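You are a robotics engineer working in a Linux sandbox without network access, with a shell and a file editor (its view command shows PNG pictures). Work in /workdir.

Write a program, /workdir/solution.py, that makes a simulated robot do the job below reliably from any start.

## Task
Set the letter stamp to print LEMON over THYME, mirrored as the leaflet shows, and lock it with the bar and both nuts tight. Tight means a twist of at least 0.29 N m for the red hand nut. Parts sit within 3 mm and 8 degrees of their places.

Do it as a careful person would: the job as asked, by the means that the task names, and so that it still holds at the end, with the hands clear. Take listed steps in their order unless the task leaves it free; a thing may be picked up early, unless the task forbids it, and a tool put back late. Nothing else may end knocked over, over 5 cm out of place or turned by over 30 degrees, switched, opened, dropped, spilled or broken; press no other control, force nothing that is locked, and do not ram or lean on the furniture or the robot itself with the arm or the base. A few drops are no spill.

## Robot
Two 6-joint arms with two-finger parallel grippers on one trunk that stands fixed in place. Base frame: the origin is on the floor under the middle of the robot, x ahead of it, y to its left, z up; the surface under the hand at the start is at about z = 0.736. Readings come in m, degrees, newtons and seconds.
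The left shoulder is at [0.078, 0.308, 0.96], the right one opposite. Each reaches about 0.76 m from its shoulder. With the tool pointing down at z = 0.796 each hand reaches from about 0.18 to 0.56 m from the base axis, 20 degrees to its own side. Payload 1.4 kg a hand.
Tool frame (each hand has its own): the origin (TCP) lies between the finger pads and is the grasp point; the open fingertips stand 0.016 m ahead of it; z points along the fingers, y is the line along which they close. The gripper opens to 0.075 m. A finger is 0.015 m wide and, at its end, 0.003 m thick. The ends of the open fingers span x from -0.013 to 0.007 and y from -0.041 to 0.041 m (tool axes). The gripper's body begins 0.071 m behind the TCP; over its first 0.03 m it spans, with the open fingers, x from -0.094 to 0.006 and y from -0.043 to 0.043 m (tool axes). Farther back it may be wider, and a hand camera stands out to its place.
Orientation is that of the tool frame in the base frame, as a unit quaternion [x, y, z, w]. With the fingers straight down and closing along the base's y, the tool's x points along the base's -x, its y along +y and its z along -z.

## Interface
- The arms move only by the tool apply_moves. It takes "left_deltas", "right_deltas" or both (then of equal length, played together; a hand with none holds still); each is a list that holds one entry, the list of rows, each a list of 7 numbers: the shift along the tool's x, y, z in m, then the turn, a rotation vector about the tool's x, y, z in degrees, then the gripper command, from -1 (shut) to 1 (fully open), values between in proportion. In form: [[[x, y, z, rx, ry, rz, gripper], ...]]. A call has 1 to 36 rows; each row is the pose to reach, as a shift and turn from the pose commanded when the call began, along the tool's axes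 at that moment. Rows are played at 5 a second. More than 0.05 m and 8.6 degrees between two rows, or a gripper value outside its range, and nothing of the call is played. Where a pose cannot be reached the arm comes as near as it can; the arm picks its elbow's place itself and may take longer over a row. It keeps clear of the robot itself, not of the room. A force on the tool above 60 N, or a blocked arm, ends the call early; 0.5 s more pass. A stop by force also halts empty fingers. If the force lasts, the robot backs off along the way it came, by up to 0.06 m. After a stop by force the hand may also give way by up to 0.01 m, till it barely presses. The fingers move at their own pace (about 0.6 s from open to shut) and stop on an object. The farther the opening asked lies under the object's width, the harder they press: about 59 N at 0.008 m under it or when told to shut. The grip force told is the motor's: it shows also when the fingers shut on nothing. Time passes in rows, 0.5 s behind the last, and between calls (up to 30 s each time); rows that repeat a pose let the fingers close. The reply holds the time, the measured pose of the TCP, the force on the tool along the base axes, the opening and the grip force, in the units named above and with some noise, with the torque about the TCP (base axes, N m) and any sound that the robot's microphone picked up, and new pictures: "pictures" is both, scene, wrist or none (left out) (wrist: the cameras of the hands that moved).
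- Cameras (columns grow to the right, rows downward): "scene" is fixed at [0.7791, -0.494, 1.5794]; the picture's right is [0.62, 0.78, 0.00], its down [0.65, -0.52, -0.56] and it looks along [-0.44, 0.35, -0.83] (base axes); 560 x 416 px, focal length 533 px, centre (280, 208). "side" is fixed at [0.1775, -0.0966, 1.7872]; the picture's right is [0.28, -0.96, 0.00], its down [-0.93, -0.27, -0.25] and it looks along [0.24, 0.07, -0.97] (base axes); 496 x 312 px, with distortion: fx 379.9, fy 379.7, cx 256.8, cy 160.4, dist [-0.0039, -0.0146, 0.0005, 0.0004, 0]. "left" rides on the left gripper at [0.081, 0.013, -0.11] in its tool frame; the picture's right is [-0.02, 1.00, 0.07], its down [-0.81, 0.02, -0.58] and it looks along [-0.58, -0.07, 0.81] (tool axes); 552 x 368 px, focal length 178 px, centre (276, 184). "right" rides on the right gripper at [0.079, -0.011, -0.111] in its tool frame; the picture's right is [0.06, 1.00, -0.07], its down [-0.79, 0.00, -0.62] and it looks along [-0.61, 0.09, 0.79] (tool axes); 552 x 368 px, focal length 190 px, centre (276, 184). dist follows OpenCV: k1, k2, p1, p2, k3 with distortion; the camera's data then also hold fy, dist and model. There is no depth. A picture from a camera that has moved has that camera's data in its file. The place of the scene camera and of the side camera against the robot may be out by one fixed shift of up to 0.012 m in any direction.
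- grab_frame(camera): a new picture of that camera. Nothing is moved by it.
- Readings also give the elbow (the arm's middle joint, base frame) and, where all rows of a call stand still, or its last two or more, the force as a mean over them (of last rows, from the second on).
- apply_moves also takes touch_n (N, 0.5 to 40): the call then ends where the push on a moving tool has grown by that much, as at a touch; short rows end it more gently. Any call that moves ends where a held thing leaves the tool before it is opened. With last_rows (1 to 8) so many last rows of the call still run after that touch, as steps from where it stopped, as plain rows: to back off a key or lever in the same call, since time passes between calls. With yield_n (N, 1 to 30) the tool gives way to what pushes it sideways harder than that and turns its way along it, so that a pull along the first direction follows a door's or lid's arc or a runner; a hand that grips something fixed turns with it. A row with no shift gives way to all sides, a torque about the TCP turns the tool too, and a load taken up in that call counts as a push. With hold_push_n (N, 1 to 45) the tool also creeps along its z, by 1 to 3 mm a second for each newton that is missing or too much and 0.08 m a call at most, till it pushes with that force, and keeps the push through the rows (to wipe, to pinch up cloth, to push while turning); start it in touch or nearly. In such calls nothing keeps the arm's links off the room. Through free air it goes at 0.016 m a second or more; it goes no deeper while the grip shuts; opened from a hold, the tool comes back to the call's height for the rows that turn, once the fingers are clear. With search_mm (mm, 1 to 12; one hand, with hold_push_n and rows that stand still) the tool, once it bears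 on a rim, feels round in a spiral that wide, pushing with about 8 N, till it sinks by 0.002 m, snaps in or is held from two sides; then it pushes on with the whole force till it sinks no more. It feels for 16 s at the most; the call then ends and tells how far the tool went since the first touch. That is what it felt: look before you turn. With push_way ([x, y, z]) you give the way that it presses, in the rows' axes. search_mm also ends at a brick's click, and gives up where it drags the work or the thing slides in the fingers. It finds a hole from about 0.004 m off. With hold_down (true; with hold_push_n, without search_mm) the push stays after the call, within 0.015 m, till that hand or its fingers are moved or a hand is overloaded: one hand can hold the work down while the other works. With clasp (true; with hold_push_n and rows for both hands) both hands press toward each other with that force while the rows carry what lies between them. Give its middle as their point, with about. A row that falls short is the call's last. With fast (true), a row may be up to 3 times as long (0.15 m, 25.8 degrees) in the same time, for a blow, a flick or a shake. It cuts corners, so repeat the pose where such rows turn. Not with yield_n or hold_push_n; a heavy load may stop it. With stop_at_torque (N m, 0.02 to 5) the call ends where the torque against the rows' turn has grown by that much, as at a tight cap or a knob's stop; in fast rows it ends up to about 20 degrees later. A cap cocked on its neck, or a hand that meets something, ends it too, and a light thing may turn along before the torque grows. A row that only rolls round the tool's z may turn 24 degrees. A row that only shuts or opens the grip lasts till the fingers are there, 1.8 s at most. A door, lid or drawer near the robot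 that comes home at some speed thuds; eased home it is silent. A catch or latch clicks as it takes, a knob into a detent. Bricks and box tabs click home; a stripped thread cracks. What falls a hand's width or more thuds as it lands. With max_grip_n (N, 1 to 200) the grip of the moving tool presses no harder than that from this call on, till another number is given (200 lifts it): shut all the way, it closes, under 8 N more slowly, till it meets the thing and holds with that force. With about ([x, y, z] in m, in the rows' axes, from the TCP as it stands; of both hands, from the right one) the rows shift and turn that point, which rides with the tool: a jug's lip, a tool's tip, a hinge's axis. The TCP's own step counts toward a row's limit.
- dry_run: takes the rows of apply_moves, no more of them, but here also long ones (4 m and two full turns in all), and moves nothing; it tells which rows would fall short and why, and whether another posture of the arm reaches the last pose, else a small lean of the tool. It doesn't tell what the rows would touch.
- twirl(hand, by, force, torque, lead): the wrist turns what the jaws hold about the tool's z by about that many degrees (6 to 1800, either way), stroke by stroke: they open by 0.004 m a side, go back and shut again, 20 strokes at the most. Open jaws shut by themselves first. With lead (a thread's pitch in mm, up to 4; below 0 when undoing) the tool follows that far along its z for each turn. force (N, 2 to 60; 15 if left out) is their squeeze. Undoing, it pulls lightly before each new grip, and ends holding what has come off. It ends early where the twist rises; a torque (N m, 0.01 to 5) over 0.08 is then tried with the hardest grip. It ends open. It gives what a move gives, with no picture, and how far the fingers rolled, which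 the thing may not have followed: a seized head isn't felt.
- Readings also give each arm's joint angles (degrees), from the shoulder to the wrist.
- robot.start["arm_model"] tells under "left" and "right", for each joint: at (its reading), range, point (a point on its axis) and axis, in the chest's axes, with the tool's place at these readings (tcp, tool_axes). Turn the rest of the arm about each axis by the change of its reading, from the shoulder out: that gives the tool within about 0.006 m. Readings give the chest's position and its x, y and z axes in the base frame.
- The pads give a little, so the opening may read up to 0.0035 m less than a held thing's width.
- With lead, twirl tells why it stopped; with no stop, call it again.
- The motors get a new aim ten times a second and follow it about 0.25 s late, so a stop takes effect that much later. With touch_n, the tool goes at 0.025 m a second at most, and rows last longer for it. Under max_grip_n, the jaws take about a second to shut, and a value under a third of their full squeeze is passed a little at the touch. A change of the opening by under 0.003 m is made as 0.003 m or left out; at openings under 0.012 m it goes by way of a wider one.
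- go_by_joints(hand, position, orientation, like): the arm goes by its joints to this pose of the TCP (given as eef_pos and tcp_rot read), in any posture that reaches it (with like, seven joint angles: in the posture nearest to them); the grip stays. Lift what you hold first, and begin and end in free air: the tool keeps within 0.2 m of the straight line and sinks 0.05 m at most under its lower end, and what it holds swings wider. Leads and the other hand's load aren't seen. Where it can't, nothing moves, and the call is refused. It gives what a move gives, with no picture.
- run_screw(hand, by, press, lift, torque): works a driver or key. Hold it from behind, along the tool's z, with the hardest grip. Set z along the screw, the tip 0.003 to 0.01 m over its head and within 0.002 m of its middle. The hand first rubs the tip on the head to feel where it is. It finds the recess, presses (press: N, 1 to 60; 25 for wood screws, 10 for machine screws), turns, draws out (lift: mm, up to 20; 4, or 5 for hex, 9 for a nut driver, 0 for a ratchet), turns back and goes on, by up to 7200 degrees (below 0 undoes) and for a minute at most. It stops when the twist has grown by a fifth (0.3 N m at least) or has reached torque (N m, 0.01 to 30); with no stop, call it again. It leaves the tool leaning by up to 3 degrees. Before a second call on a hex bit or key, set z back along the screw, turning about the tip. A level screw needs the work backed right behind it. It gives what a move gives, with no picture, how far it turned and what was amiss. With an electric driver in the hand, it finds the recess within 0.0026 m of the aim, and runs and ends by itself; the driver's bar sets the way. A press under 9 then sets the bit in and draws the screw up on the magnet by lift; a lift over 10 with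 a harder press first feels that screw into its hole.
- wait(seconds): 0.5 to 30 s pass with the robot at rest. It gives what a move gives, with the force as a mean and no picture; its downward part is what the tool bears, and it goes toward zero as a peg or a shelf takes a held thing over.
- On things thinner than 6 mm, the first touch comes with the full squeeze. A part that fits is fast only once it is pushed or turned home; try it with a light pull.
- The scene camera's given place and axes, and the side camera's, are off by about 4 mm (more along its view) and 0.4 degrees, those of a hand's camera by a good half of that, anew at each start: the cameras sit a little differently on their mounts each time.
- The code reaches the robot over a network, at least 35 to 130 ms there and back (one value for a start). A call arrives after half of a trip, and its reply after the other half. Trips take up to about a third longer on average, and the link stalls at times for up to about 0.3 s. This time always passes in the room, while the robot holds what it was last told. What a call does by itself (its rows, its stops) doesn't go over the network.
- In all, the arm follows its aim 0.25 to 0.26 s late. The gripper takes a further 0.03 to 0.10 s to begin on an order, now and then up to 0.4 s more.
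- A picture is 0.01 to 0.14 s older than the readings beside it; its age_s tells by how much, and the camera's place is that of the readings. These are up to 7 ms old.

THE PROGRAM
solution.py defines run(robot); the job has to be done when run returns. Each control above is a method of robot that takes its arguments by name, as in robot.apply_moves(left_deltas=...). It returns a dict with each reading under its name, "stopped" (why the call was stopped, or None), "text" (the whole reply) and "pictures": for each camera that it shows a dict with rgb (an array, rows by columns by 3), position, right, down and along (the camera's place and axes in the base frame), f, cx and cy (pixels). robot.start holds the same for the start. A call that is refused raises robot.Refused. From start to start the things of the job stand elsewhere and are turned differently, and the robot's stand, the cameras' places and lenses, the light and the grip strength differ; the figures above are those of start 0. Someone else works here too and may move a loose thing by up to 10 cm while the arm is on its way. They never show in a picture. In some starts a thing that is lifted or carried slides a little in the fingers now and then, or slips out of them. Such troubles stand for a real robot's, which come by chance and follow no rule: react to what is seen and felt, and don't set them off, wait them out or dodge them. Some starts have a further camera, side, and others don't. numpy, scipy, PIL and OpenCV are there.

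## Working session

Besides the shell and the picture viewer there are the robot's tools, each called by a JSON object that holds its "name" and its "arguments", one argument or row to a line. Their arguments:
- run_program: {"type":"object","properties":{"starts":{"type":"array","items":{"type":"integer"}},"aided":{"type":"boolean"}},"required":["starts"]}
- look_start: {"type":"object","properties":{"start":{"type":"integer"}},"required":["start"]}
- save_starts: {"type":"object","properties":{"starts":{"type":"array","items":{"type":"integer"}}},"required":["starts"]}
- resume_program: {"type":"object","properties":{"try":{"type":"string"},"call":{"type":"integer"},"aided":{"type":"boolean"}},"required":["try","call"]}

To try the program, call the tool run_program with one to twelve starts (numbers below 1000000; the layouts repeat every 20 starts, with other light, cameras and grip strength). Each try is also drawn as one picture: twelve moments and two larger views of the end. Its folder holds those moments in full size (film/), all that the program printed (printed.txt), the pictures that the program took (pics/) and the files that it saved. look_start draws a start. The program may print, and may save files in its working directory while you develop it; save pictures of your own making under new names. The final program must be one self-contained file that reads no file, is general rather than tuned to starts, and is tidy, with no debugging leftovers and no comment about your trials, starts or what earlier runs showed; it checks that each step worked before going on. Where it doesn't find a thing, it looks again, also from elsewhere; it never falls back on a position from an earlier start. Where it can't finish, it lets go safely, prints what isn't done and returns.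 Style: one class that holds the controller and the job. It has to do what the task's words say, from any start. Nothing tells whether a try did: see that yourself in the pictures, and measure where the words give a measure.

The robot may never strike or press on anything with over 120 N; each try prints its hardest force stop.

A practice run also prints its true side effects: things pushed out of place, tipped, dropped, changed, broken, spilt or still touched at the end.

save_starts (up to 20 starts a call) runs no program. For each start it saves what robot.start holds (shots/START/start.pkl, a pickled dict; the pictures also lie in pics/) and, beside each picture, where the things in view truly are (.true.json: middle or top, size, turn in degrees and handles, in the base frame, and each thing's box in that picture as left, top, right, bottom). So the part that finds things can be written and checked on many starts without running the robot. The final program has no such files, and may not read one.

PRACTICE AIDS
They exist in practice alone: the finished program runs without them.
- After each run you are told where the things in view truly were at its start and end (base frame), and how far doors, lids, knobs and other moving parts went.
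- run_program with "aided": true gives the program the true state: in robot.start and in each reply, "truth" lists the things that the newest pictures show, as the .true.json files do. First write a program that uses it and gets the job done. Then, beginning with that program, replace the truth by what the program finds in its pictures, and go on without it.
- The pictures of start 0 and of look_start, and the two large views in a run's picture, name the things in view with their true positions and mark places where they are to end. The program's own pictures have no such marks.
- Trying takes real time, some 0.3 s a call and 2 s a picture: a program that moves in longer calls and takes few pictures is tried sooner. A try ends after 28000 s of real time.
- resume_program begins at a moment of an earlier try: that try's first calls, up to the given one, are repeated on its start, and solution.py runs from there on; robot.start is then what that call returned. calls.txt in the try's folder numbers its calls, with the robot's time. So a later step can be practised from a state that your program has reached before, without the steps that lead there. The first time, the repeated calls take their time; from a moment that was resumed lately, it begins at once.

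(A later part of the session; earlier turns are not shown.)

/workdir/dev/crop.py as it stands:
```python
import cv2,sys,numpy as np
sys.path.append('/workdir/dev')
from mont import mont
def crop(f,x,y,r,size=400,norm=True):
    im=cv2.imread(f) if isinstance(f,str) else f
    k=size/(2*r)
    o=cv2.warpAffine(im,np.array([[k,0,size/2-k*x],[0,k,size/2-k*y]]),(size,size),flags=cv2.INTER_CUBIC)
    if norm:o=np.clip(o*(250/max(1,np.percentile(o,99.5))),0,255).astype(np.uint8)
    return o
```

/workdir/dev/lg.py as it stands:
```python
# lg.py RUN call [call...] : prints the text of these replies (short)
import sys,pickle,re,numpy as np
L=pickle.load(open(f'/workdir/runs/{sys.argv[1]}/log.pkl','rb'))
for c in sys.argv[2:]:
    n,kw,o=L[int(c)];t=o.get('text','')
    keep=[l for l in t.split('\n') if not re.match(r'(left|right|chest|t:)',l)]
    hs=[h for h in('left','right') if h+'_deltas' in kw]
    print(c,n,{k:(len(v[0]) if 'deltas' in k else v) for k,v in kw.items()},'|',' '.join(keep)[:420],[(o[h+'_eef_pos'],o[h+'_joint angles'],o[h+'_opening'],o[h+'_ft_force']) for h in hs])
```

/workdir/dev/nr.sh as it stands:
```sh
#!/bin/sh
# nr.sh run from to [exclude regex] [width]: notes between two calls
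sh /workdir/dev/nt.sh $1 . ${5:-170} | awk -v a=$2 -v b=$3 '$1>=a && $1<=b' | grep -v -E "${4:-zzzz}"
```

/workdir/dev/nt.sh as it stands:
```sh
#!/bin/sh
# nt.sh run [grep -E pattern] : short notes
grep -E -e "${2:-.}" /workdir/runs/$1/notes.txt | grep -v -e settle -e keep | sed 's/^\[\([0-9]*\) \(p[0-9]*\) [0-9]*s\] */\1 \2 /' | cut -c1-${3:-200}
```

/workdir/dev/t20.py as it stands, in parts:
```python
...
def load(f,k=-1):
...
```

View /workdir/runs/048_start347/film.png

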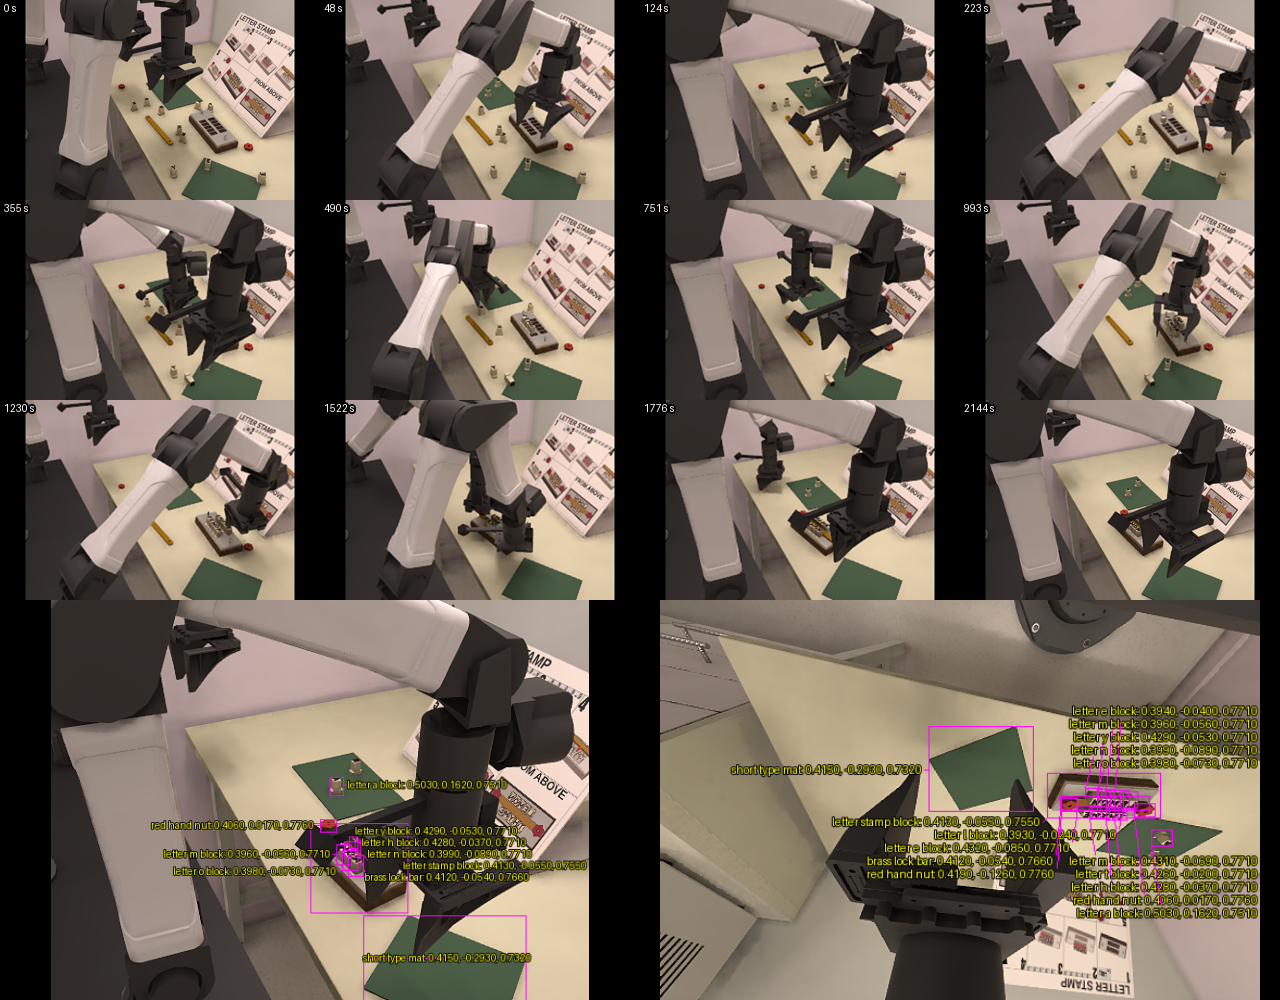

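```bash
cd /workdir; ls shots | head -30; python - <<'E'
import json,glob
d=json.load(open(sorted(glob.glob('shots/7/pics/*scene.true.json'))[0]))
for t in d[:3] if isinstance(d,list) else list(d.items())[:3]: print(t)
E
python - <<'E'
import cv2,numpy as np
a=cv2.imread('/workdir/runs/048_start347/film/05_490s.png');print(a.shape)
b=cv2.imread('/workdir/runs/048_start347/film/00_0s.png')
h,w=a.shape[:2]
cv2.imwrite('/workdir/dev/a.png',cv2.resize(a[:int(h*.85),int(w*.55):],None,fx=3.2,fy=3.2,interpolation=cv2.INTER_CUBIC))
E
```

```text
0
1
10
11
12
13
14
15
16
17
18
19
2
21
22
23
24
25
26
27
28
29
3
30
31
32
33
34
35
36
('time_s', 0.0)
('things', [{'name': 'letter stamp block', 'centre': [0.522, -0.1, 0.755], 'size': [0.179, 0.08, 0.049], 'yaw': -95.0, 'tilt': 0, 'foot_top_z': [0.73, 0.779], 'box': [297, 212, 355, 307]}, {'name': 'letter l block', 'centre': [0.562, 0.038, 0.747], 'size': [0.014, 0.024, 0.033], 'yaw': 25.0, 'tilt': 0, 'foot_top_z': [0.73, 0.763], 'box': [344, 191, 356, 211]}, {'name': 'letter e block', 'centre': [0.415, -0.222, 0.751], 'size': [0.014, 0.024, 0.033], 'yaw': 135.0, 'tilt': 0, 'foot_top_z': [0.734, 0.767], 'box': [251, 301, 267, 323]}, {'name': 'letter m block', 'centre': [0.416, -0.091, 0.747], 'size': [0.014, 0.024, 0.033], 'yaw': -145.0, 'tilt': 0, 'foot_top_z': [0.73, 0.763], 'box': [262, 238, 275, 259]}, {'name': 'letter o block', 'centre': [0.402, 0.144, 0.747], 'size': [0.014, 0.024, 0.033], 'yaw': -105.0, 'tilt': 0, 'foot_top_z': [0.73, 0.763], 'box': [267, 151, 279, 168]}, {'name': 'letter n block', 'centre': [0.425, 0.072, 0.747], 'size': [0.014, 0.024, 0.033], 'yaw': 95.0, 'tilt': 0, 'foot_top_z': [0.73, 0.763], 'box': [275, 176, 287, 192]}, {'name': 'letter t block', 'centre': [0.593, 0.004, 0.747], 'size': [0.014, 0.024, 0.033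], 'yaw': -5.0, 'tilt': 0, 'foot_top_z': [0.73, 0.763], 'box': [362, 205, 372, 225]}, {'name': 'letter h block', 'centre': [0.424, -0.054, 0.747], 'size': [0.014, 0.024, 0.033], 'yaw': 62.0, 'tilt': 0, 'foot_top_z': [0.73, 0.763], 'box': [267, 223, 282, 242]}, {'name': 'letter y block', 'centre': [0.32, -0.196, 0.747], 'size': [0.014, 0.024, 0.033], 'yaw': -11.0, 'tilt': 0, 'foot_top_z': [0.73, 0.763], 'box': [196, 284, 210, 306]}, {'name': 'letter m block', 'centre': [0.349, 0.14, 0.747], 'size': [0.014, 0.024, 0.033], 'yaw': -87.0, 'tilt': 0, 'foot_top_z': [0.73, 0.763], 'box': [242, 151, 253, 167]}, {'name': 'letter e block', 'centre': [0.514, -0.327, 0.751], 'size': [0.014, 0.024, 0.033], 'yaw': -125.0, 'tilt': 0, 'foot_top_z': [0.734, 0.767], 'box': [310, 369, 329, 393]}, {'name': 'brass lock bar', 'centre': [0.373, -0.005, 0.734], 'size': [0.167, 0.016, 0.008], 'yaw': -88.0, 'tilt': 0, 'foot_top_z': [0.73, 0.738], 'box': [241, 183, 258, 250]}, {'name': 'red hand nut', 'centre': [0.365, 0.312, 0.737], 'size': [0.025, 0.025, 0.013], 'yaw': -125.0, 'tilt': 0, 'foot_top_z': [0.73, 0.743], 'box': [258, 109, 270, 119]}, {'name': 'red hand nut', 'centre': [0.577, -0.212, 0.737], 'size': [0.025, 0.025, 0.013], 'yaw': -30.0, 'tilt': 0, 'foot_top_z': [0.73, 0.743], 'box': [352, 308, 371, 326]}, {'name': 'letter a block', 'centre': [0.503, 0.161, 0.751], 'size': [0.014, 0.024, 0.033], 'yaw': -98.0, 'tilt': 0, 'foot_top_z': [0.734, 0.767], 'box': [315, 147, 328, 164]}, {'name': 'short type mat', 'centre': [0.415, -0.293, 0.732], 'size': [0.17, 0.15, 0.004], 'yaw': -58.0, 'tilt': 0, 'foot_top_z': [0.73, 0.734], 'box': [187, 296, 318, 416]}])
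(400, 640, 3)
```

View /workdir/dev/a.png

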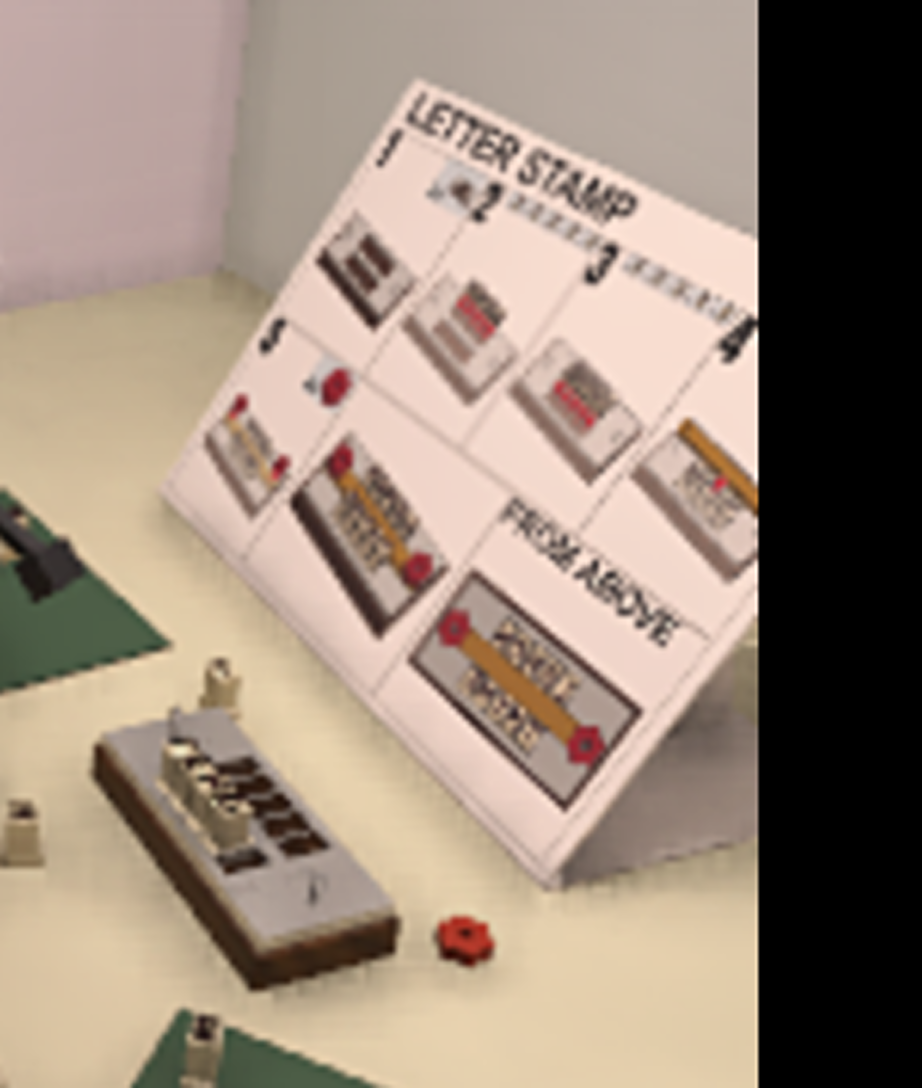

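```bash
cd /workdir; python - <<'E'
import cv2,numpy as np,glob
ims=[]
for d in sorted(glob.glob('runs/048*')):
    best=None
    for f in sorted(glob.glob(d+'/film/*.png')):
        a=cv2.imread(f);g=a.min(2)
        m=(g>np.percentile(g,99)*0.88).astype(np.uint8);m=cv2.morphologyEx(m,cv2.MORPH_CLOSE,np.ones((9,9)))
        n,l,s,c=cv2.connectedComponentsWithStats(m);k=1+s[1:,4].argmax()
        if best is None or s[k,4]>best[0]: best=(s[k,4],a,s[k])
    _,a,(x,y,w,h,_)=best;r=max(w,h)
    c=np.zeros((r,r,3),np.uint8);c[:h,:w]=a[y:y+h,x:x+w]
    ims.append(cv2.resize(c,(360,360),interpolation=cv2.INTER_CUBIC))
cv2.imwrite('dev/a.png',np.vstack([np.hstack(ims[i:i+4]) for i in (0,4,8)]))
E
sh dev/nr.sh 048_start377 900 965 "stroke" 170; python dev/lg.py 048_start377 920 921 922 923 942 943 944 | cut -c1-250
```

```text
900 p215 started 
905 p216 stamp [0.54 0.55 0.55] 0.81 [0.08 2.5 1.3 0.27 -0.8 -0.13]
905 p216 red [2.4 2.4 2.5 2.5 2.5 2.5] 1
905 p216 FITTED [nut -72 0 40] 
906 p217 stamp [0.55 0.55 0.55] 0.81 [-0.01 -0.04 1.3 0.22 -0.8 -0.01]
906 p217 red [2.4 2.5 2.5 2.5 2.5 2.6] 1
909 p218 stamp [0.55 0.57] 1 [-6.2 7.6 2 -0.31 0.82 0.65]
913 p219 stamp [0.49 0.48 0.48] 0.85 [2.4 -7.5 -0.24 -0.69 -0.31 -0.36]
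916 p219 touch 5.88 pressed 4.88 [8 -4.3 11.6]
920 p220 stamp [0.51 0.5 0.51] 0.85 [2.6 -3.5 0.19 -1.2 -0.53 -0.2]
923 p220 SETBACK the grip missed the nut
926 p221 stamp [0.2 0.57] 1 [12 4 2.6 0.35 -0.33 0.17]
926 p221 red [1.2 2.2 2.4 2.5 2.5 2.6] 0.83
930 p222 stamp [0.11 0.6] 1 [-16.4 4.9 2.4 -0.38 0.83 0.71]
934 p223 stamp [0.56 0.56] 0.95 [3.2 -5.5 0.09 0.21 -0.41 -0.44]
937 p223 touch 5.84 pressed 4.84 [8.2 -3.8 10.7]
941 p224 stamp [0.49 0.49 0.49] 0.85 [2.6 -2.9 0.57 -1.1 -0.53 -0.11]
944 p224 SETBACK the grip missed the nut
947 p225 stamp [0.19 0.59] 1 [12 4.9 2.9 0.19 -0.31 -0.57]
947 p225 red [1.7 2.3 2.4 2.5 2.5 2.5] 0.88
951 p226 stamp [0.07 0.63] 1 [-15.9 4.6 2.1 -0.66 0.62 0.53]
955 p227 stamp [0.58 0.58] 0.95 [1.7 -3.9 0.32 0.2 -0.29 -0.22]
959 p227 touch 5.83 pressed 4.83 [2.5 -1 8.8]
962 p228 stamp [0.53 0.53 0.53] 0.89 [2 -2.8 -0.01 -0.83 -0.44 -0.15]
920 grab_frame {'camera': 'left'} | taken []
921 apply_moves {'left_deltas': 10, 'fast': True} |  [([0.4569, 0.0763, 0.8394], [24.3, 43.8, 0.0, 76.2, 56.8, 91.1, 83.5], 0.0418, [9.3, -4.7, -1.5])]
922 apply_moves {'left_deltas': 4, 'fast': True} |  [([0.4561, 0.0743, 0.8266], [24.3, 44.5, 0.0, 78.1, 53.9, 90.4, 84.2], 0.0415, [1.5, 1.6, 18.5])]
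923 apply_moves {'left_deltas': 2, 'fast': True} |  [([0.4586, 0.0715, 0.8293], [24.3, 44.1, 0.0, 78.2, 53.3, 89.9, 84.3], 0.0, [8.3, -2.2, 3.9])]
942 apply_moves {'left_deltas': 10, 'fast': True} |  [([0.4575, 0.0742, 0.8392], [24.5, 44.0, 0.0, 75.8, 56.7, 91.1, 83.4], 0.0415, [8.0, -3.9, -1.2])]
943 apply_moves {'left_deltas': 4, 'fast': True} |  [([0.4579, 0.0717, 0.8265], [24.6, 44.7, 0.0, 77.7, 53.7, 90.7, 84.2], 0.0415, [-3.8, 3.9, 15.3])]
944 apply_moves {'left_deltas': 2, 'fast': True} |  [([0.459, 0.0697, 0.829], [24.6, 44.5, 0.0, 77.6, 53.5, 90.1, 84.4], 0.0, [1.8, 0.6, 3.9])]
```

View /workdir/dev/a.png

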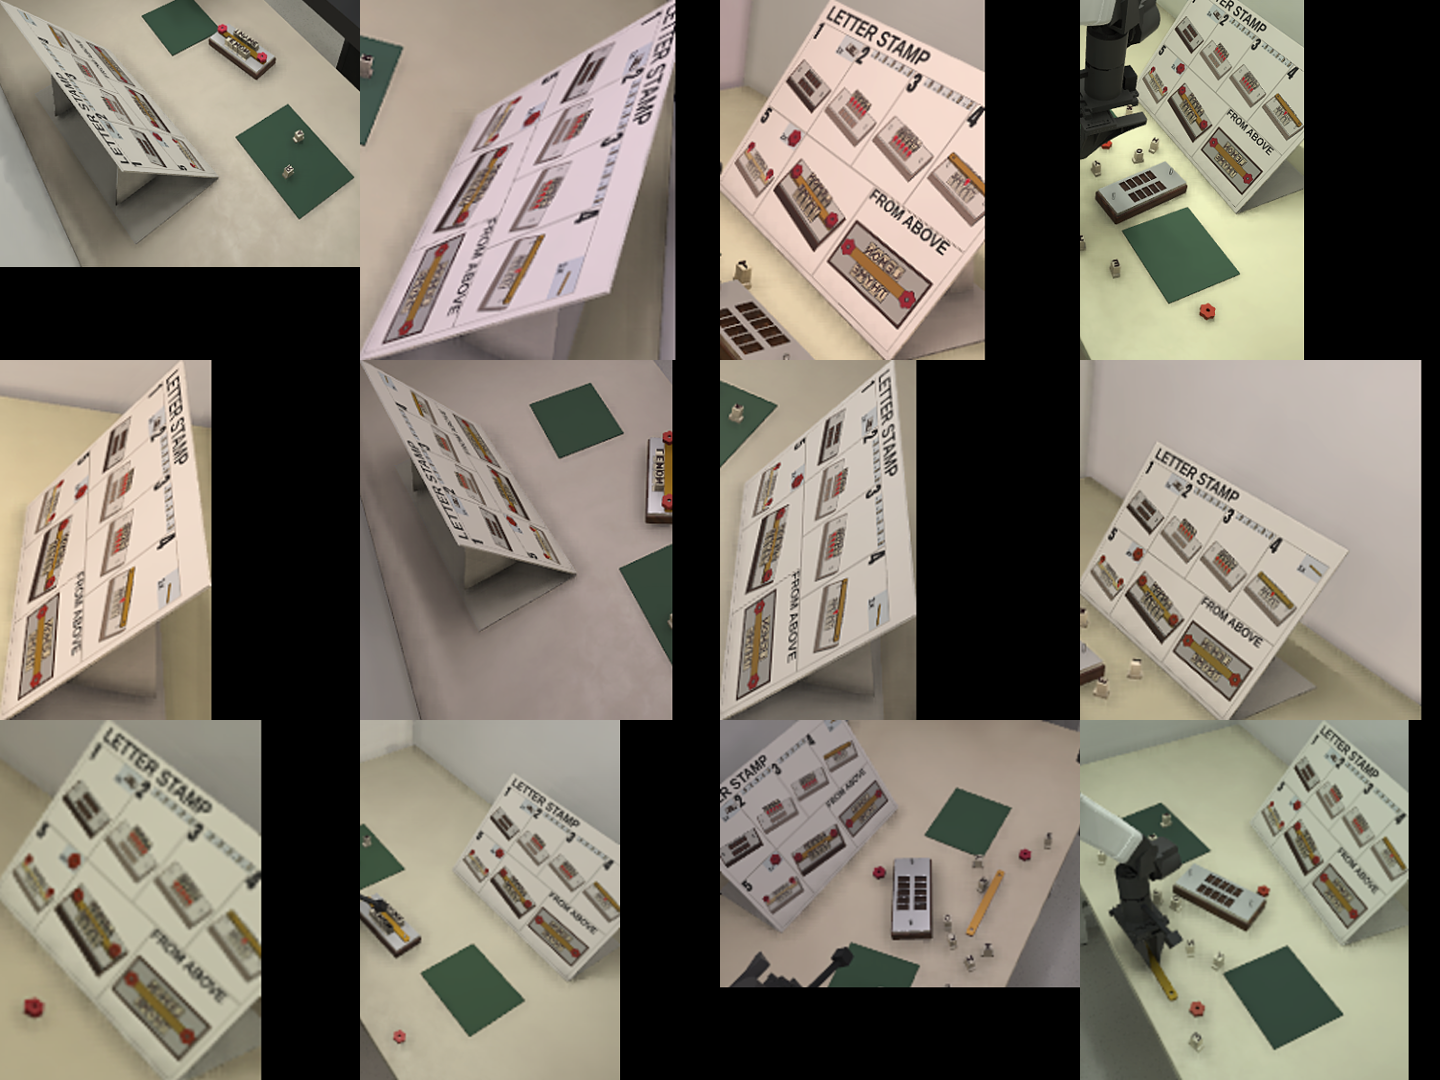

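```bash
cd /workdir; cat src/p3_vision.py; cat dev/base.py
```

```text
# ---------------------------------------------------------------- pictures

LINEAR_LIGHT = ((np.arange(256) / 255) ** 2.2).astype(np.float32)
FAINT_EDGE = 0.02


def blur(image, sigma):
    return cv2.GaussianBlur(image, (0, 0), sigma).reshape(image.shape)


def disc(radius):
    return cv2.getStructuringElement(cv2.MORPH_ELLIPSE, (2 * radius + 1,) * 2)


def masked_blur(image, mask, sigma, elsewhere=None):
    """Local mean of a colour image over the pixels of the mask alone."""
    weight = mask.astype(np.float32)[..., None]
    return (blur(image * weight, sigma) + 0.01 * (image if elsewhere is None else elsewhere)) / (blur(weight, sigma) + 0.01)


def fill_in(image, mask, sigma):
    """The colours under the mask, carried out over the whole image."""
    overall = image[mask].mean(0) if mask.any() else image.mean((0, 1))
    return masked_blur(image, mask, sigma, masked_blur(image, mask, 3 * sigma, overall))


def correlation(a, b):
    if len(a) < 8:
        return 0.0
    a, b = a - a.mean(), b - b.mean()
    return float(a @ b / (norm(a) * norm(b) + 1e-9))


def edge_field(image, faint=0.0):
    """The edges' directions at each pixel as vectors of the doubled angle; with `faint`, stronger edges all count alike."""
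    across, down = (cv2.Scharr(image, -1, *way, scale=1 / 32).reshape(*image.shape[:2], -1) for way in ((1, 0), (0, 1)))
    field = np.dstack([(across**2 - down**2).mean(2), (2 * across * down).mean(2)])
    return field / ((across**2 + down**2).mean(2, keepdims=True) + faint**2) if faint else field


def edge_support(light, cover, mask):
    """Share of the edges of a drawn region along which the picture has edges too."""
    drawn = edge_field(cover)[mask]
    return float((drawn * edge_field(np.log(light + 0.004), FAINT_EDGE)[mask]).sum() / (norm(drawn, axis=1).sum() + 1e-6))


def camera_pose(picture):
    u, _, v = np.linalg.svd(np.array([picture["right"], picture["down"], picture["along"]]).T)
    pose = shift(*picture["position"])
    pose[:3, :3] = u @ v
    return pose


def make_view(picture, pose):
    """A picture in linear light, with its lens, its pose and the mask of what is not hidden."""
    lens = np.array([[picture["f"], 0, picture["cx"] - 0.5], [0, picture["f"], picture["cy"] - 0.5], [0, 0, 1]])
    light = blur(LINEAR_LIGHT[np.asarray(picture["rgb"])], 0.7)
    return SimpleNamespace(light=light, lens=lens, pose=pose, clear=np.ones(light.shape[:2], np.uint8))


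def altered(record, **changes):
    return SimpleNamespace(**{**vars(record), **changes})


def shrink(view, factor):
    if factor == 1:
        return view
    light = blur(view.light, 0.75 * factor)[::factor, ::factor]
    clear = cv2.erode(view.clear, disc(factor))[::factor, ::factor]
    return SimpleNamespace(light=light, clear=clear, pose=view.pose, lens=view.lens / [[factor], [factor], [1]])


def project(lens, points):
    """Pixels of points that are given in the camera's frame."""
    return (points / np.maximum(points[..., 2:], 0.005))[..., :2] * lens[0, 0] + lens[:2, 2]


def hide(view, corners):
    """Takes a convex body out of a view's mask."""
    hull = cv2.convexHull(np.round(project(view.lens, apply(inv(view.pose), corners))).astype(np.int32))
    cv2.fillConvexPoly(view.clear, hull, 0)
    cv2.polylines(view.clear, [hull], True, 0, 3)


def render(shape, pose, lens, size, fine):
    """Number of the face (from 1) at each pixel, on a grid `fine` times finer; pose is in the camera's frame."""
    eye = inv(pose)[:3, 3]
    corners = np.round(((project(lens, apply(pose, shape.points)) + 0.5) * fine - 0.5) * 16).astype(np.int32)
    image = np.zeros((size[1] * fine, size[0] * fine), np.uint16)
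    order = np.argsort(-abs(shape.levels - eye[2]), kind="stable")
    for k in order[(shape.normals @ eye > shape.offsets)[order]]:
        cv2.fillPoly(image, [corners[shape.first[k]:shape.first[k + 1]]], int(k) + 1, shift=4)
    return image


def compare(view, shape, pose, softness):
    """Renders a shape at a pose and compares it with the picture; None where too little of it is in view.

    The background is carried in from around the shape, and each shade gets the colour that suits the picture
    best. `slopes` tells how the rendering changes as the shape moves, bright areas bleed and edges soften.
    """
    pose = inv(view.pose) @ pose
    points = apply(pose, shape.points)
    corners = project(view.lens, points)
    low = np.maximum(corners.min(0).astype(int) - 8, 0)
    high = np.minimum(corners.max(0).astype(int) + 9, view.clear.shape[::-1])
    if (high - low).min() < 14 or points[:, 2].min() < 0.006:
        return None
    size, window = tuple((high - low).tolist()), np.s_[low[1]:high[1], low[0]:high[0]]
    light, clear, lens = view.light[window], view.clear[window] > 0, view.lens.copy()
    lens[:2, 2] -= low
    fine = 7 if size[0] * size[1] < 10000 else 5
    faces = render(shape, pose, lens, size, fine)
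    shades = np.append(0, shape.shade + 1).astype(np.uint8).take(faces)
    cover = np.dstack([cv2.resize(cv2.inRange(shades, k, k), size, interpolation=cv2.INTER_AREA)
                       for k in range(len(shape.colours) + 1)])
    near = cv2.dilate((cover[..., 0] < 200).astype(np.uint8), disc(2)) > 0
    used = near & clear
    if used.sum() < 40:
        return None

    cover = blur(cover.astype(np.float32) / 255, softness**0.5)
    behind = fill_in(light, clear & ~near, 1.5)
    gain = 1 / (np.maximum(masked_blur(light, clear, 3.0).mean(2, keepdims=True), 0.3 * light[used].mean()) + 0.003)
    known, largest = cover[..., :1] * behind, 1 + cover[..., 1:].sum((0, 1)).argmax()
    pure = cv2.erode(((cover[..., largest] > 0.9) & clear).astype(np.uint8), disc(1)) > 0
    if pure.sum() > 150:
        known = known + cover[..., [largest]] * (fill_in(light, pure, 3.0) - light[pure].mean(0))
    share, rest = (cover[..., 1:] * gain)[used], ((light - known) * gain)[used]
    ridge = 0.01 * gain.mean()**2
    colours = np.linalg.solve(share.T @ share + ridge * np.eye(share.shape[1]), share.T @ rest + ridge * light[used].mean(0))
    dark = shape.colours.max(1) < 0.3
    body = np.average(colours[~dark], 0, share.sum(0)[~dark] + 1e-6).clip(0.001)
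    colours[dark] = np.minimum(colours[dark], 0.35 * body.max())
    model = known + cover[..., 1:] @ np.maximum(colours, 0).astype(np.float32)
    error, contrast = (((image - masked_blur(image, used, 2.0)) * gain)[used] for image in (light - model, light - behind))

    face = faces[fine // 2::fine, fine // 2::fine].astype(int) - 1
    rays = np.dstack([*np.meshgrid(*map(np.arange, size)), np.ones(face.shape)]) @ inv(lens).T
    facing = np.minimum((rays * (shape.normals @ pose[:3, :3].T)[face]).sum(2), -1e-6)
    depth = np.where(face >= 0, (shape.offsets - shape.normals @ inv(pose)[:3, 3])[face] / facing, np.inf)
    depth = cv2.erode(depth.clip(points[:, 2].min(), points[:, 2].max()), disc(2))[used][:, None, None]
    rays = rays[used][:, None]
    across, down = ((cv2.Scharr(model, -1, *way, scale=1 / 32) * gain)[used] for way in ((1, 0), (0, 1)))
    push = np.dstack([-across, -down, across * rays[..., 0] + down * rays[..., 1]]) * lens[0, 0] / depth
    twist = np.cross(rays * depth - pose[:3, 3], push)
    slopes = np.dstack([push @ view.pose[:3, :3].T * MM, np.radians(twist @ view.pose[:3, :3].T),
                        np.hypot(across, down), (cv2.Laplacian(model, -1) * gain)[used]])
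    marks = used & (cover[..., 1:][..., dark].sum(2) > 0.05) & (cover[..., 0] < 0.15)
    detail = correlation(light[marks].sum(1), model[marks].sum(1))
    compare.debug = (light, model, used)  #dev
    return SimpleNamespace(error=error, contrast=contrast, slopes=slopes.reshape(-1, 8), seen=used.sum() / near.sum(),
                           detail=detail, tint=np.log(body[::2] / body[1]), outline=edge_support(light, cover[..., 0], clear),
                           strokes=edge_support(light, cover[..., 1:][..., dark].sum(2), clear))


def fit(view, shape, guess, spread, stages=(1,), steps=7):
    """Moves a shape until its rendering matches the picture, which is first shrunk by each factor of `stages`.

    `spread` is how far the guess may be off, in mm and degrees along the axes of the view's frame. The result
    holds the pose, the share of the local contrast that it explains, and how firmly the picture fixes the pose.
    """
    result = SimpleNamespace(pose=guess, score=0.0, firmness=np.zeros((6, 6)), seen=0.0, detail=0.0, outline=0.0, strokes=0.0, tint=np.zeros(2))
    prior, moved = np.diag(np.append(1 / np.square(spread), [0, 0])), np.zeros(8)
    for factor in stages:
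        small, softness = shrink(view, factor), 0.9
        for _ in range(steps * factor):
            match = compare(small, shape, result.pose, softness)
            if match is None:
                result.score = 0.0
                break
            misfit = (match.error**2).mean(1)
            weight = np.repeat(1 / (1 + misfit / (8 * misfit.mean() + 1e-9)), 3) / (30 * misfit.mean() + 1e-4)
            normal = match.slopes.T @ (match.slopes * weight[:, None]) + np.diag([0] * 6 + [10, 10])
            step = np.linalg.solve(normal + prior, match.slopes.T @ (match.error.ravel() * weight) - prior @ moved)
            moved += step
            softness = np.clip(softness + 2 * step[7], 0.45, 1.6)
            result.pose = (shift(*guess[:3, 3]) @ from_vector(moved[:6] * [MM, MM, MM, 1, 1, 1])
                           @ shift(*-guess[:3, 3]) @ guess)
            unexplained = match.error.ravel() - match.slopes[:, 6:] @ step[6:].clip(-0.25, 0.25)
            result.score = max(0.0, 1 - (unexplained**2).sum() / ((match.contrast**2).sum() + 1e-9))
            result.firmness = normal[:6, :6] - normal[:6, 6:] @ inv(normal[6:, 6:]) @ normal[6:, :6]
            result.seen, result.detail, result.tint = match.seen, match.detail, match.tint
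            result.outline, result.strokes = match.outline, match.strokes
            result.debug = compare.debug  #dev
            if step[:6] @ result.firmness @ step[:6] < 0.1 / factor:
                break
    return result


def sample(view, places):
    """A picture's colours and mask at a table of points."""
    pixels = project(view.lens, apply(inv(view.pose), places)).astype(np.float32)
    light = cv2.remap(view.light, pixels, None, cv2.INTER_LINEAR, borderMode=cv2.BORDER_REPLICATE)
    return light + 0.002, cv2.remap(view.clear, pixels, None, cv2.INTER_NEAREST) > 0


def plan_view(view, centre, reach, cell):
    """The picture laid on the level plane through `centre`: colours, mask and the place of each cell."""
    steps = np.arange(-round(reach / cell), round(reach / cell) + 1) * cell
    places = np.dstack(np.meshgrid(steps, -steps) + (np.zeros((len(steps),) * 2),)) + centre
    return *sample(view, places), places


def plan_sketch(shape, pose, centre, eye, count, cell, ground=0.9):
    """What plan_view would show of a shape on a plain ground, seen from `eye`."""
    offset = (eye - centre) / cell
    lens = np.array([[offset[2], 0, count + offset[0]], [0, offset[2], count - offset[1]], [0, 0, 1]])
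    size = (2 * count + 1,) * 2
    faces = render(shape, inv(shift(*eye) @ turn(0, 180)) @ pose, lens, size, 4)
    colours = np.vstack([(ground,) * 3, shape.colours[shape.shade]]).astype(np.float32)
    return blur(cv2.resize(colours.take(faces, 0), size, interpolation=cv2.INTER_AREA), 0.9)


def peaks(scores, least, radius, count):
    rows, columns = np.nonzero((scores > least) & (scores == cv2.dilate(scores, disc(radius))))
    return sorted(zip(rows, columns), key=lambda at: -scores[at])[:count]


def seek(view, shape, poses, height, reach, cell, count=1, by_edges=False, least=0.25):
    """Rough poses: each of `poses` is slid over the level plane at `height`, by up to `reach`."""
    def tones(light, clear):
        tone = np.log(light) @ np.float32([[0, 1, 0], [0.6, -1, -1], [0, 0, 1]])
        return (tone - masked_blur(tone, clear, 4.0)) * clear[..., None]

    centre = np.array([*poses[:, :2, 3].mean(0), height])
    half = int(norm(carry_points(poses, shape.points)[..., :2] - centre[:2], axis=2).max() / cell) + 7
    light, clear, places = plan_view(view, centre, reach + half * cell, cell)
    image, scores = edge_field(np.log(light), FAINT_EDGE) * clear[..., None] if by_edges else tones(light, clear), []
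    for pose in poses:
        sketch = plan_sketch(shape, pose, centre, view.pose[:3, 3], half, cell, 4.0 if by_edges else 0.9)
        if by_edges:
            pattern = edge_field(np.log(sketch))
            scores.append(cv2.matchTemplate(image, pattern, cv2.TM_CCORR) / (norm(pattern, axis=2).sum() + 1e-6))
        else:
            pattern = tones(sketch, np.ones(sketch.shape[:2], bool))
            covered = cv2.dilate((abs(sketch - 0.9).max(2) > 0.05).astype(np.float32), disc(4))
            energy = cv2.matchTemplate((image**2).sum(2) + 0.02, covered, cv2.TM_CCORR)
            scores.append(cv2.matchTemplate(image, pattern, cv2.TM_CCORR) / np.sqrt(energy) / (norm(pattern) + 1e-6))
    best, scores = np.argmax(scores, 0), np.max(scores, 0)
    return [(scores[at], shift(*places[half:, half:][at] - centre) @ poses[best[at]]) for at in peaks(scores, least, 5, count)]


def inking(light):
    """How much darker each cell of a plan view is than its surroundings; wide dark areas don't count."""
    grey = np.sqrt(light.mean(2))
    return 1 - grey / cv2.morphologyEx(grey, cv2.MORPH_CLOSE, disc(3))


@lru_cache(maxsize=None)
def letter_patterns():
    """Every letter at every turn, as seen from straight above."""
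    keys = list(product(STROKES, range(0, 360, 12)))
    top = np.array([0, 0, SIZE["block"][2] * MM])
    patterns = -np.sqrt([plan_sketch(shape_of(letter, 1.0), turn(2, yaw), top, top * 100, 8, MM).mean(2)[disc(8) > 0]
                         for letter, yaw in keys])
    patterns -= patterns.mean(1, keepdims=True)
    return keys, patterns / norm(patterns, axis=1, keepdims=True)


def seek_letters(view, centre, reach, scale):
    """For each spot round `centre` (on the table) that looks like an upright block, its likeliest letters and poses."""
    rise = np.array([0, 0, (STEM + 1) * scale * MM])
    light, clear, places = plan_view(view, centre + rise, reach + 0.01, scale * MM)
    grey = inking(light)
    sight = places - view.pose[:3, 3]
    steep = norm(sight[..., :2], axis=2) < -1.6 * sight[..., 2]
    inside = cv2.erode(clear.astype(np.uint8), disc(8), borderValue=0) > 0
    rows, columns = np.nonzero((blur(grey, 3.0) > 0.035) & steep & inside)
    windows = np.lib.stride_tricks.sliding_window_view(grey, (17, 17))[rows - 8, columns - 8][:, disc(8) > 0]
    windows = windows - windows.mean(1, keepdims=True)
    keys, patterns = letter_patterns()
    match = (windows / (norm(windows, axis=1, keepdims=True) + 1e-6)) @ patterns.T
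    scores, index = np.zeros(grey.shape, np.float32), np.zeros(grey.shape, int)
    scores[rows, columns], index[rows, columns] = match.max(1), np.arange(len(rows))
    spots = []
    for row, column in peaks(scores, 0.6, 6, 25):
        around = np.s_[row - 3:row + 4, column - 3:column + 4]
        local = match[index[around].ravel()] * (scores[around].reshape(-1, 1) > 0)
        by_turn = local.max(0).reshape(len(STROKES), -1)
        by_turn = (by_turn * (by_turn >= ndimage.maximum_filter1d(by_turn, 5, mode="wrap"))).ravel()
        spots.append([(keys[k][0], shift(*places[around].reshape(-1, 3)[local[:, k].argmax()] - rise) @ turn(2, keys[k][1]))
                      for k in np.argsort(-by_turn)[:4] if by_turn[k] > by_turn.max() - 0.15])
    return spots


def lying_poses(centre, scale):
    """A block that has fallen on either of its sides at `centre`, at every turn."""
    length, width, height = np.multiply(SIZE["block"], scale * MM)
    sides = [shift(-height / 2, 0, length / 2) @ turn(1, 90), shift(0, height / 2, 0.55 * width) @ turn(0, 100)]
    return [shift(*centre) @ turn(2, np.arange(0, 360, 15)) @ side for side in sides]


def guises_of(kind):
    return (kind, "?") if kind == "block" else (kind,)


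def sight(view, kind, centre, reach, scale, doubt=0.1):
    """All upright blocks, lying blocks ("?"), nuts or bars that a picture shows within `reach` of a point under them.

    `doubt` is how many degrees the camera's tilt may be off.
    """
    def guesses(poses, height, cell, count):
        found = seek(view, shape_of(kind, scale), poses, centre[2] + height * scale * MM, reach, cell, count, kind == "?")
        return [[(kind, pose)] for likeness, pose in found if likeness > 0.45]

    def judged(name, pose):
        match = match_part(view, name, scale, pose, (6, 6, 2 * doubt, doubt, doubt, 10))
        edges = match.strokes * max(match.outline, 0)**0.5 / 0.45 if name in STROKES else match.outline / 0.6
        return altered(match, quality=match.quality * np.clip(edges, 0, 1)**2)

    if kind == "block":
        spots = seek_letters(view, centre, reach, scale)
    elif kind == "?":
        spots = [spot for poses in lying_poses(centre, scale) for spot in guesses(poses, SIZE["block"][0], 0.0012, 8)]
    else:
        step, cell = (15, 0.0015) if kind == "nut" else (5, 0.003)
        spots = guesses(shift(*centre) @ turn(2, np.arange(0, SYMMETRY[kind], step)), SIZE[kind][2], cell, 4)
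    sightings = []
    for likeliest, *others in spots:
        matches = [judged(*likeliest)]
        matches += [judged(*other) for other in others if matches[0].score > 0.3]
        sightings.append(max(matches, key=lambda match: match.quality))
    return [sighting for sighting in sightings if sighting.quality > (0.35 if kind == "block" else 0.5)]


def align_ends(view, pose, scale):
    """Slides the pose of the bar along its length until the ends that are in view lie where its colour ends."""
    length, _, height = np.multiply(SIZE["bar"], scale * MM)
    steps, eye, slides = np.arange(-40, 41) * 0.5 * MM, (inv(pose) @ view.pose)[0, 3], []
    for end in (-1, 1):
        points = np.stack(grid(end * (length / 2 + steps), [-4 * MM, 4 * MM], [height * (end * eye < length / 2)]), 1)
        light, clear = sample(view, apply(pose, points).reshape(-1, 2, 3))
        profile = light.mean(1)
        yellow = np.log(profile[:, 0] / profile[:, 2])
        level = max(np.median(yellow[-20:]) + 0.35, 0.6 * min(np.median(yellow[10:35]), 2))
        rough = np.cumsum((yellow - level).clip(-0.35, 0.35)).argmax()
        near = abs(steps - steps[rough]) < 4 * MM
        if clear.any(1)[near].all() and 4 < rough < len(steps) - 5:
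            slides.append(end * np.average(steps, weights=near * norm(np.gradient(profile, axis=0), axis=1)**2 + 1e-15))
    return pose @ shift(np.mean(slides or 0))


def match_part(view, name, scale, guess, spread, stages=(1,), fitted=()):
    """A sighting: the fit of a named part, with its pose in the camera's frame and its quality from 0 to 1.

    The bar gleams unevenly, so it is fitted by its hue alone; in the hand's shadow, the stamp is judged by its edges.
    """
    shape = shape_of(name, scale, fitted)
    if name == "bar":
        hues = altered(view, light=0.5 * (view.light + 1e-4) / (view.light.max(2, keepdims=True) + 1e-4))
        pose = align_ends(view, fit(hues, shape, guess, spread, (4, 2, 1), 3).pose, scale)
        match = fit(hues, shape, pose, [0.01] * 6, (2,))
    else:
        match = fit(view, shape, guess, spread, stages)
    least, most = TINT[kind_of(name)]
    tinted = ((match.tint > least) & (match.tint < most)).all() or name == "bar" and match.score * match.outline > 0.6
    quality = match.score * (match.detail if name in STROKES else 0.9) * tinted
    if name == "stamp":
        quality = max(quality * min(2 * match.strokes, 1), 0.7 * min(match.outline, match.strokes) * (match.seen > 0.4))
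    return altered(match, name=name, view=view, scale=scale, local=inv(view.pose) @ match.pose, quality=quality)


def mosaic(views, centre, cell, measure):
    """Median over the views of a measure that is taken on the logarithm of their plan views, and the cells' places."""
    plans = []
    for view in views:
        light, clear, places = plan_view(view, centre, 0.6, cell)
        ahead, values = apply(inv(view.pose), places), np.atleast_3d(measure(np.log(light)))
        clear = (cv2.erode(clear.astype(np.uint8), disc(2)) > 0) & (norm(ahead, axis=2) < 0.48) & (ahead[..., 2] > 0.05)
        plans.append(np.ma.masked_array(values, np.broadcast_to(~clear[..., None], values.shape)))
    return np.ma.median(np.ma.stack(plans), 0).filled(0).squeeze(), places


def standing_out(tone):
    """How much each cell differs from its surroundings; straight edges don't count."""
    levels = (255 + 40 * tone).clip(0, 255).astype(np.uint8)
    return blur(cv2.absdiff(levels, cv2.medianBlur(levels, 15)).max(2) / 40, 1.0).clip(0, 1)


def shows_part(view, name, pose, scale):
    """Whether a nut lies a little above that pose, or a block there reads as this letter, the right way up."""
    def likeness(letter, yaw):
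        sketch = plan_sketch(shape_of(letter, 1.0), turn(2, yaw), top, (inv(pose) @ view.pose)[:3, 3] / scale, 7, MM)
        return cv2.matchTemplate(np.sqrt(light.mean(2)), np.sqrt(sketch[:, 1:-1].mean(2)), cv2.TM_CCOEFF_NORMED).max()

    if name == "nut":
        ring = np.insert(circle(7.5, count=24), 2, SIZE["nut"][2] + 4, axis=1)
        light, clear = sample(view, apply(pose, ring[None] * scale * MM))
        note("  red", np.sort(np.log(light[..., 0] / light[..., 1]).ravel())[::4], clear.mean())
        return np.mean(clear & (light[..., 0] > 2.5 * light[..., 1])) > 0.7
    top = np.array([0, 0, (STEM + 1) * MM])
    light, clear, _ = plan_view(altered(view, pose=inv(pose) @ view.pose), top * scale, 0.009 * scale, scale * MM)
    return clear[3:-3, 3:-3].all() and likeness(name, 0) > max(0.6, *(likeness(*key) for key in product(STROKES, (0, 180)))) - 0.08
import os;os.environ['OMP_NUM_THREADS']='1';os.environ['OPENBLAS_NUM_THREADS']='1'
import glob,pickle,sys,time
_s=''.join(open(_f).read() for _f in sorted(glob.glob('/workdir/src/p*.py')));open('/tmp/all.py','w').write(_s);exec(compile(_s,'/tmp/all.py','exec'))
sys.path.append('/workdir/dev')
from mont import mont
from crop import crop
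cv2.setNumThreads(1)
np.set_printoptions(precision=2,suppress=True,linewidth=200)
def meas(o,h):
    T=shift(*o[h+'_eef_pos']);T[:3,:3]=Rotation.from_quat(o[h+'_tcp_rot']).as_matrix();return T
def show(l,size=None,m=None):
    im=(255*(l/(m or np.percentile(l,99.5))).clip(0,1)**(1/2.2)).astype(np.uint8)[...,::-1]
    if size: k=size/max(im.shape);im=cv2.resize(im,None,fx=k,fy=k,interpolation=cv2.INTER_CUBIC)
    return np.ascontiguousarray(im)
def tname(t):
    n=t['name'];return 'stamp' if 'stamp block' in n else 'nut' if 'nut' in n else 'bar' if 'bar' in n else n[7].upper() if 'block' in n else 'mat'
def label(im,s): cv2.putText(im,s,(2,12),0,.42,(255,0,0),1);return im
class End(BaseException): pass
class Replay:
    class Refused(Exception): pass
    def __init__(s,d,stop=None):
        s.d=d if '/' in d else '/workdir/runs/'+d;s.log=pickle.load(open(s.d+'/log.pkl','rb'))[:stop];s.k=0;s.np=-1;s.N=sorted({int(os.path.basename(f).split('_')[0]) for f in glob.glob(s.d+'/pics/*.png')});s.start=s.next('start',{})
    def next(s,n,kw):
        if s.k>=len(s.log): raise End('log ended')
        m,k,o=s.log[s.k]
        if m!=n or set(k)!=set(kw) or k.get('camera')!=kw.get('camera'): raise End(f'diverged at {s.k}: {m} {list(k)} vs {n} {list(kw)}')
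        s.k+=1;o=dict(o)
        if o['pictures']:
            s.np+=1;o['pictures']={c:dict(p,rgb=cv2.imread(f'{s.d}/pics/{s.N[s.np]:03d}_{c}.png')[...,::-1]) for c,p in o['pictures'].items()}
        return o
    def __getattr__(s,n): return lambda **kw:s.next(n,kw)
QUIET=False
def note(*a):
    if not QUIET: print(*[np.round(x,2).tolist() if isinstance(x,(float,np.ndarray,np.floating)) else x for x in a])
def versus(*a): return ''
def keep(*a): pass
def snap(*a): pass
def restore(*a): return False
def seated(*a): return ''
def states(d):
    F=open(f'/workdir/runs/{d}/states.pkl','rb');S=[]
    try:
        while 1:S.append(pickle.load(F))
    except EOFError: return S
def at(d,call):
    """controller with the last state kept before that call, whose next robot call is number `call`"""
    J=StampSetter.__new__(StampSetter);vars(J).update([s for c,s in states(d) if c<call][-1]);R=J.robot=Replay(d)
    R.k=call;R.np=sum(bool(l[2]['pictures']) for l in R.log[:call])-1;J.reply=[l[2] for l in R.log[:call] if l[0]!='grab_frame'][-1];return J
def pic(d,p):
    """controller, view and truth at picture number p"""
    L=pickle.load(open(f'/workdir/runs/{d}/log.pkl','rb'));k=[k for k,l in enumerate(L) if l[2]['pictures']][p];J=at(d,k)
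    return J,J.look(L[k][1]['camera']),L[k][2].get('truth')
def truepose(t): return shift(*t['centre'][:2],t['foot_top_z'][0])@turn(2,t['yaw'])
def pair(m,s='',size=300):
    a,b,u=m.debug;k=np.percentile(a,99.5);ims=[]
    for x in (a,b*(0.3+0.7*u[...,None])):
        im=np.zeros((size,size,3),np.uint8);y=show(x,size,k)[:size,:size];im[:y.shape[0],:y.shape[1]]=y;ims.append(im)
    return label(np.hstack(ims),s)
```

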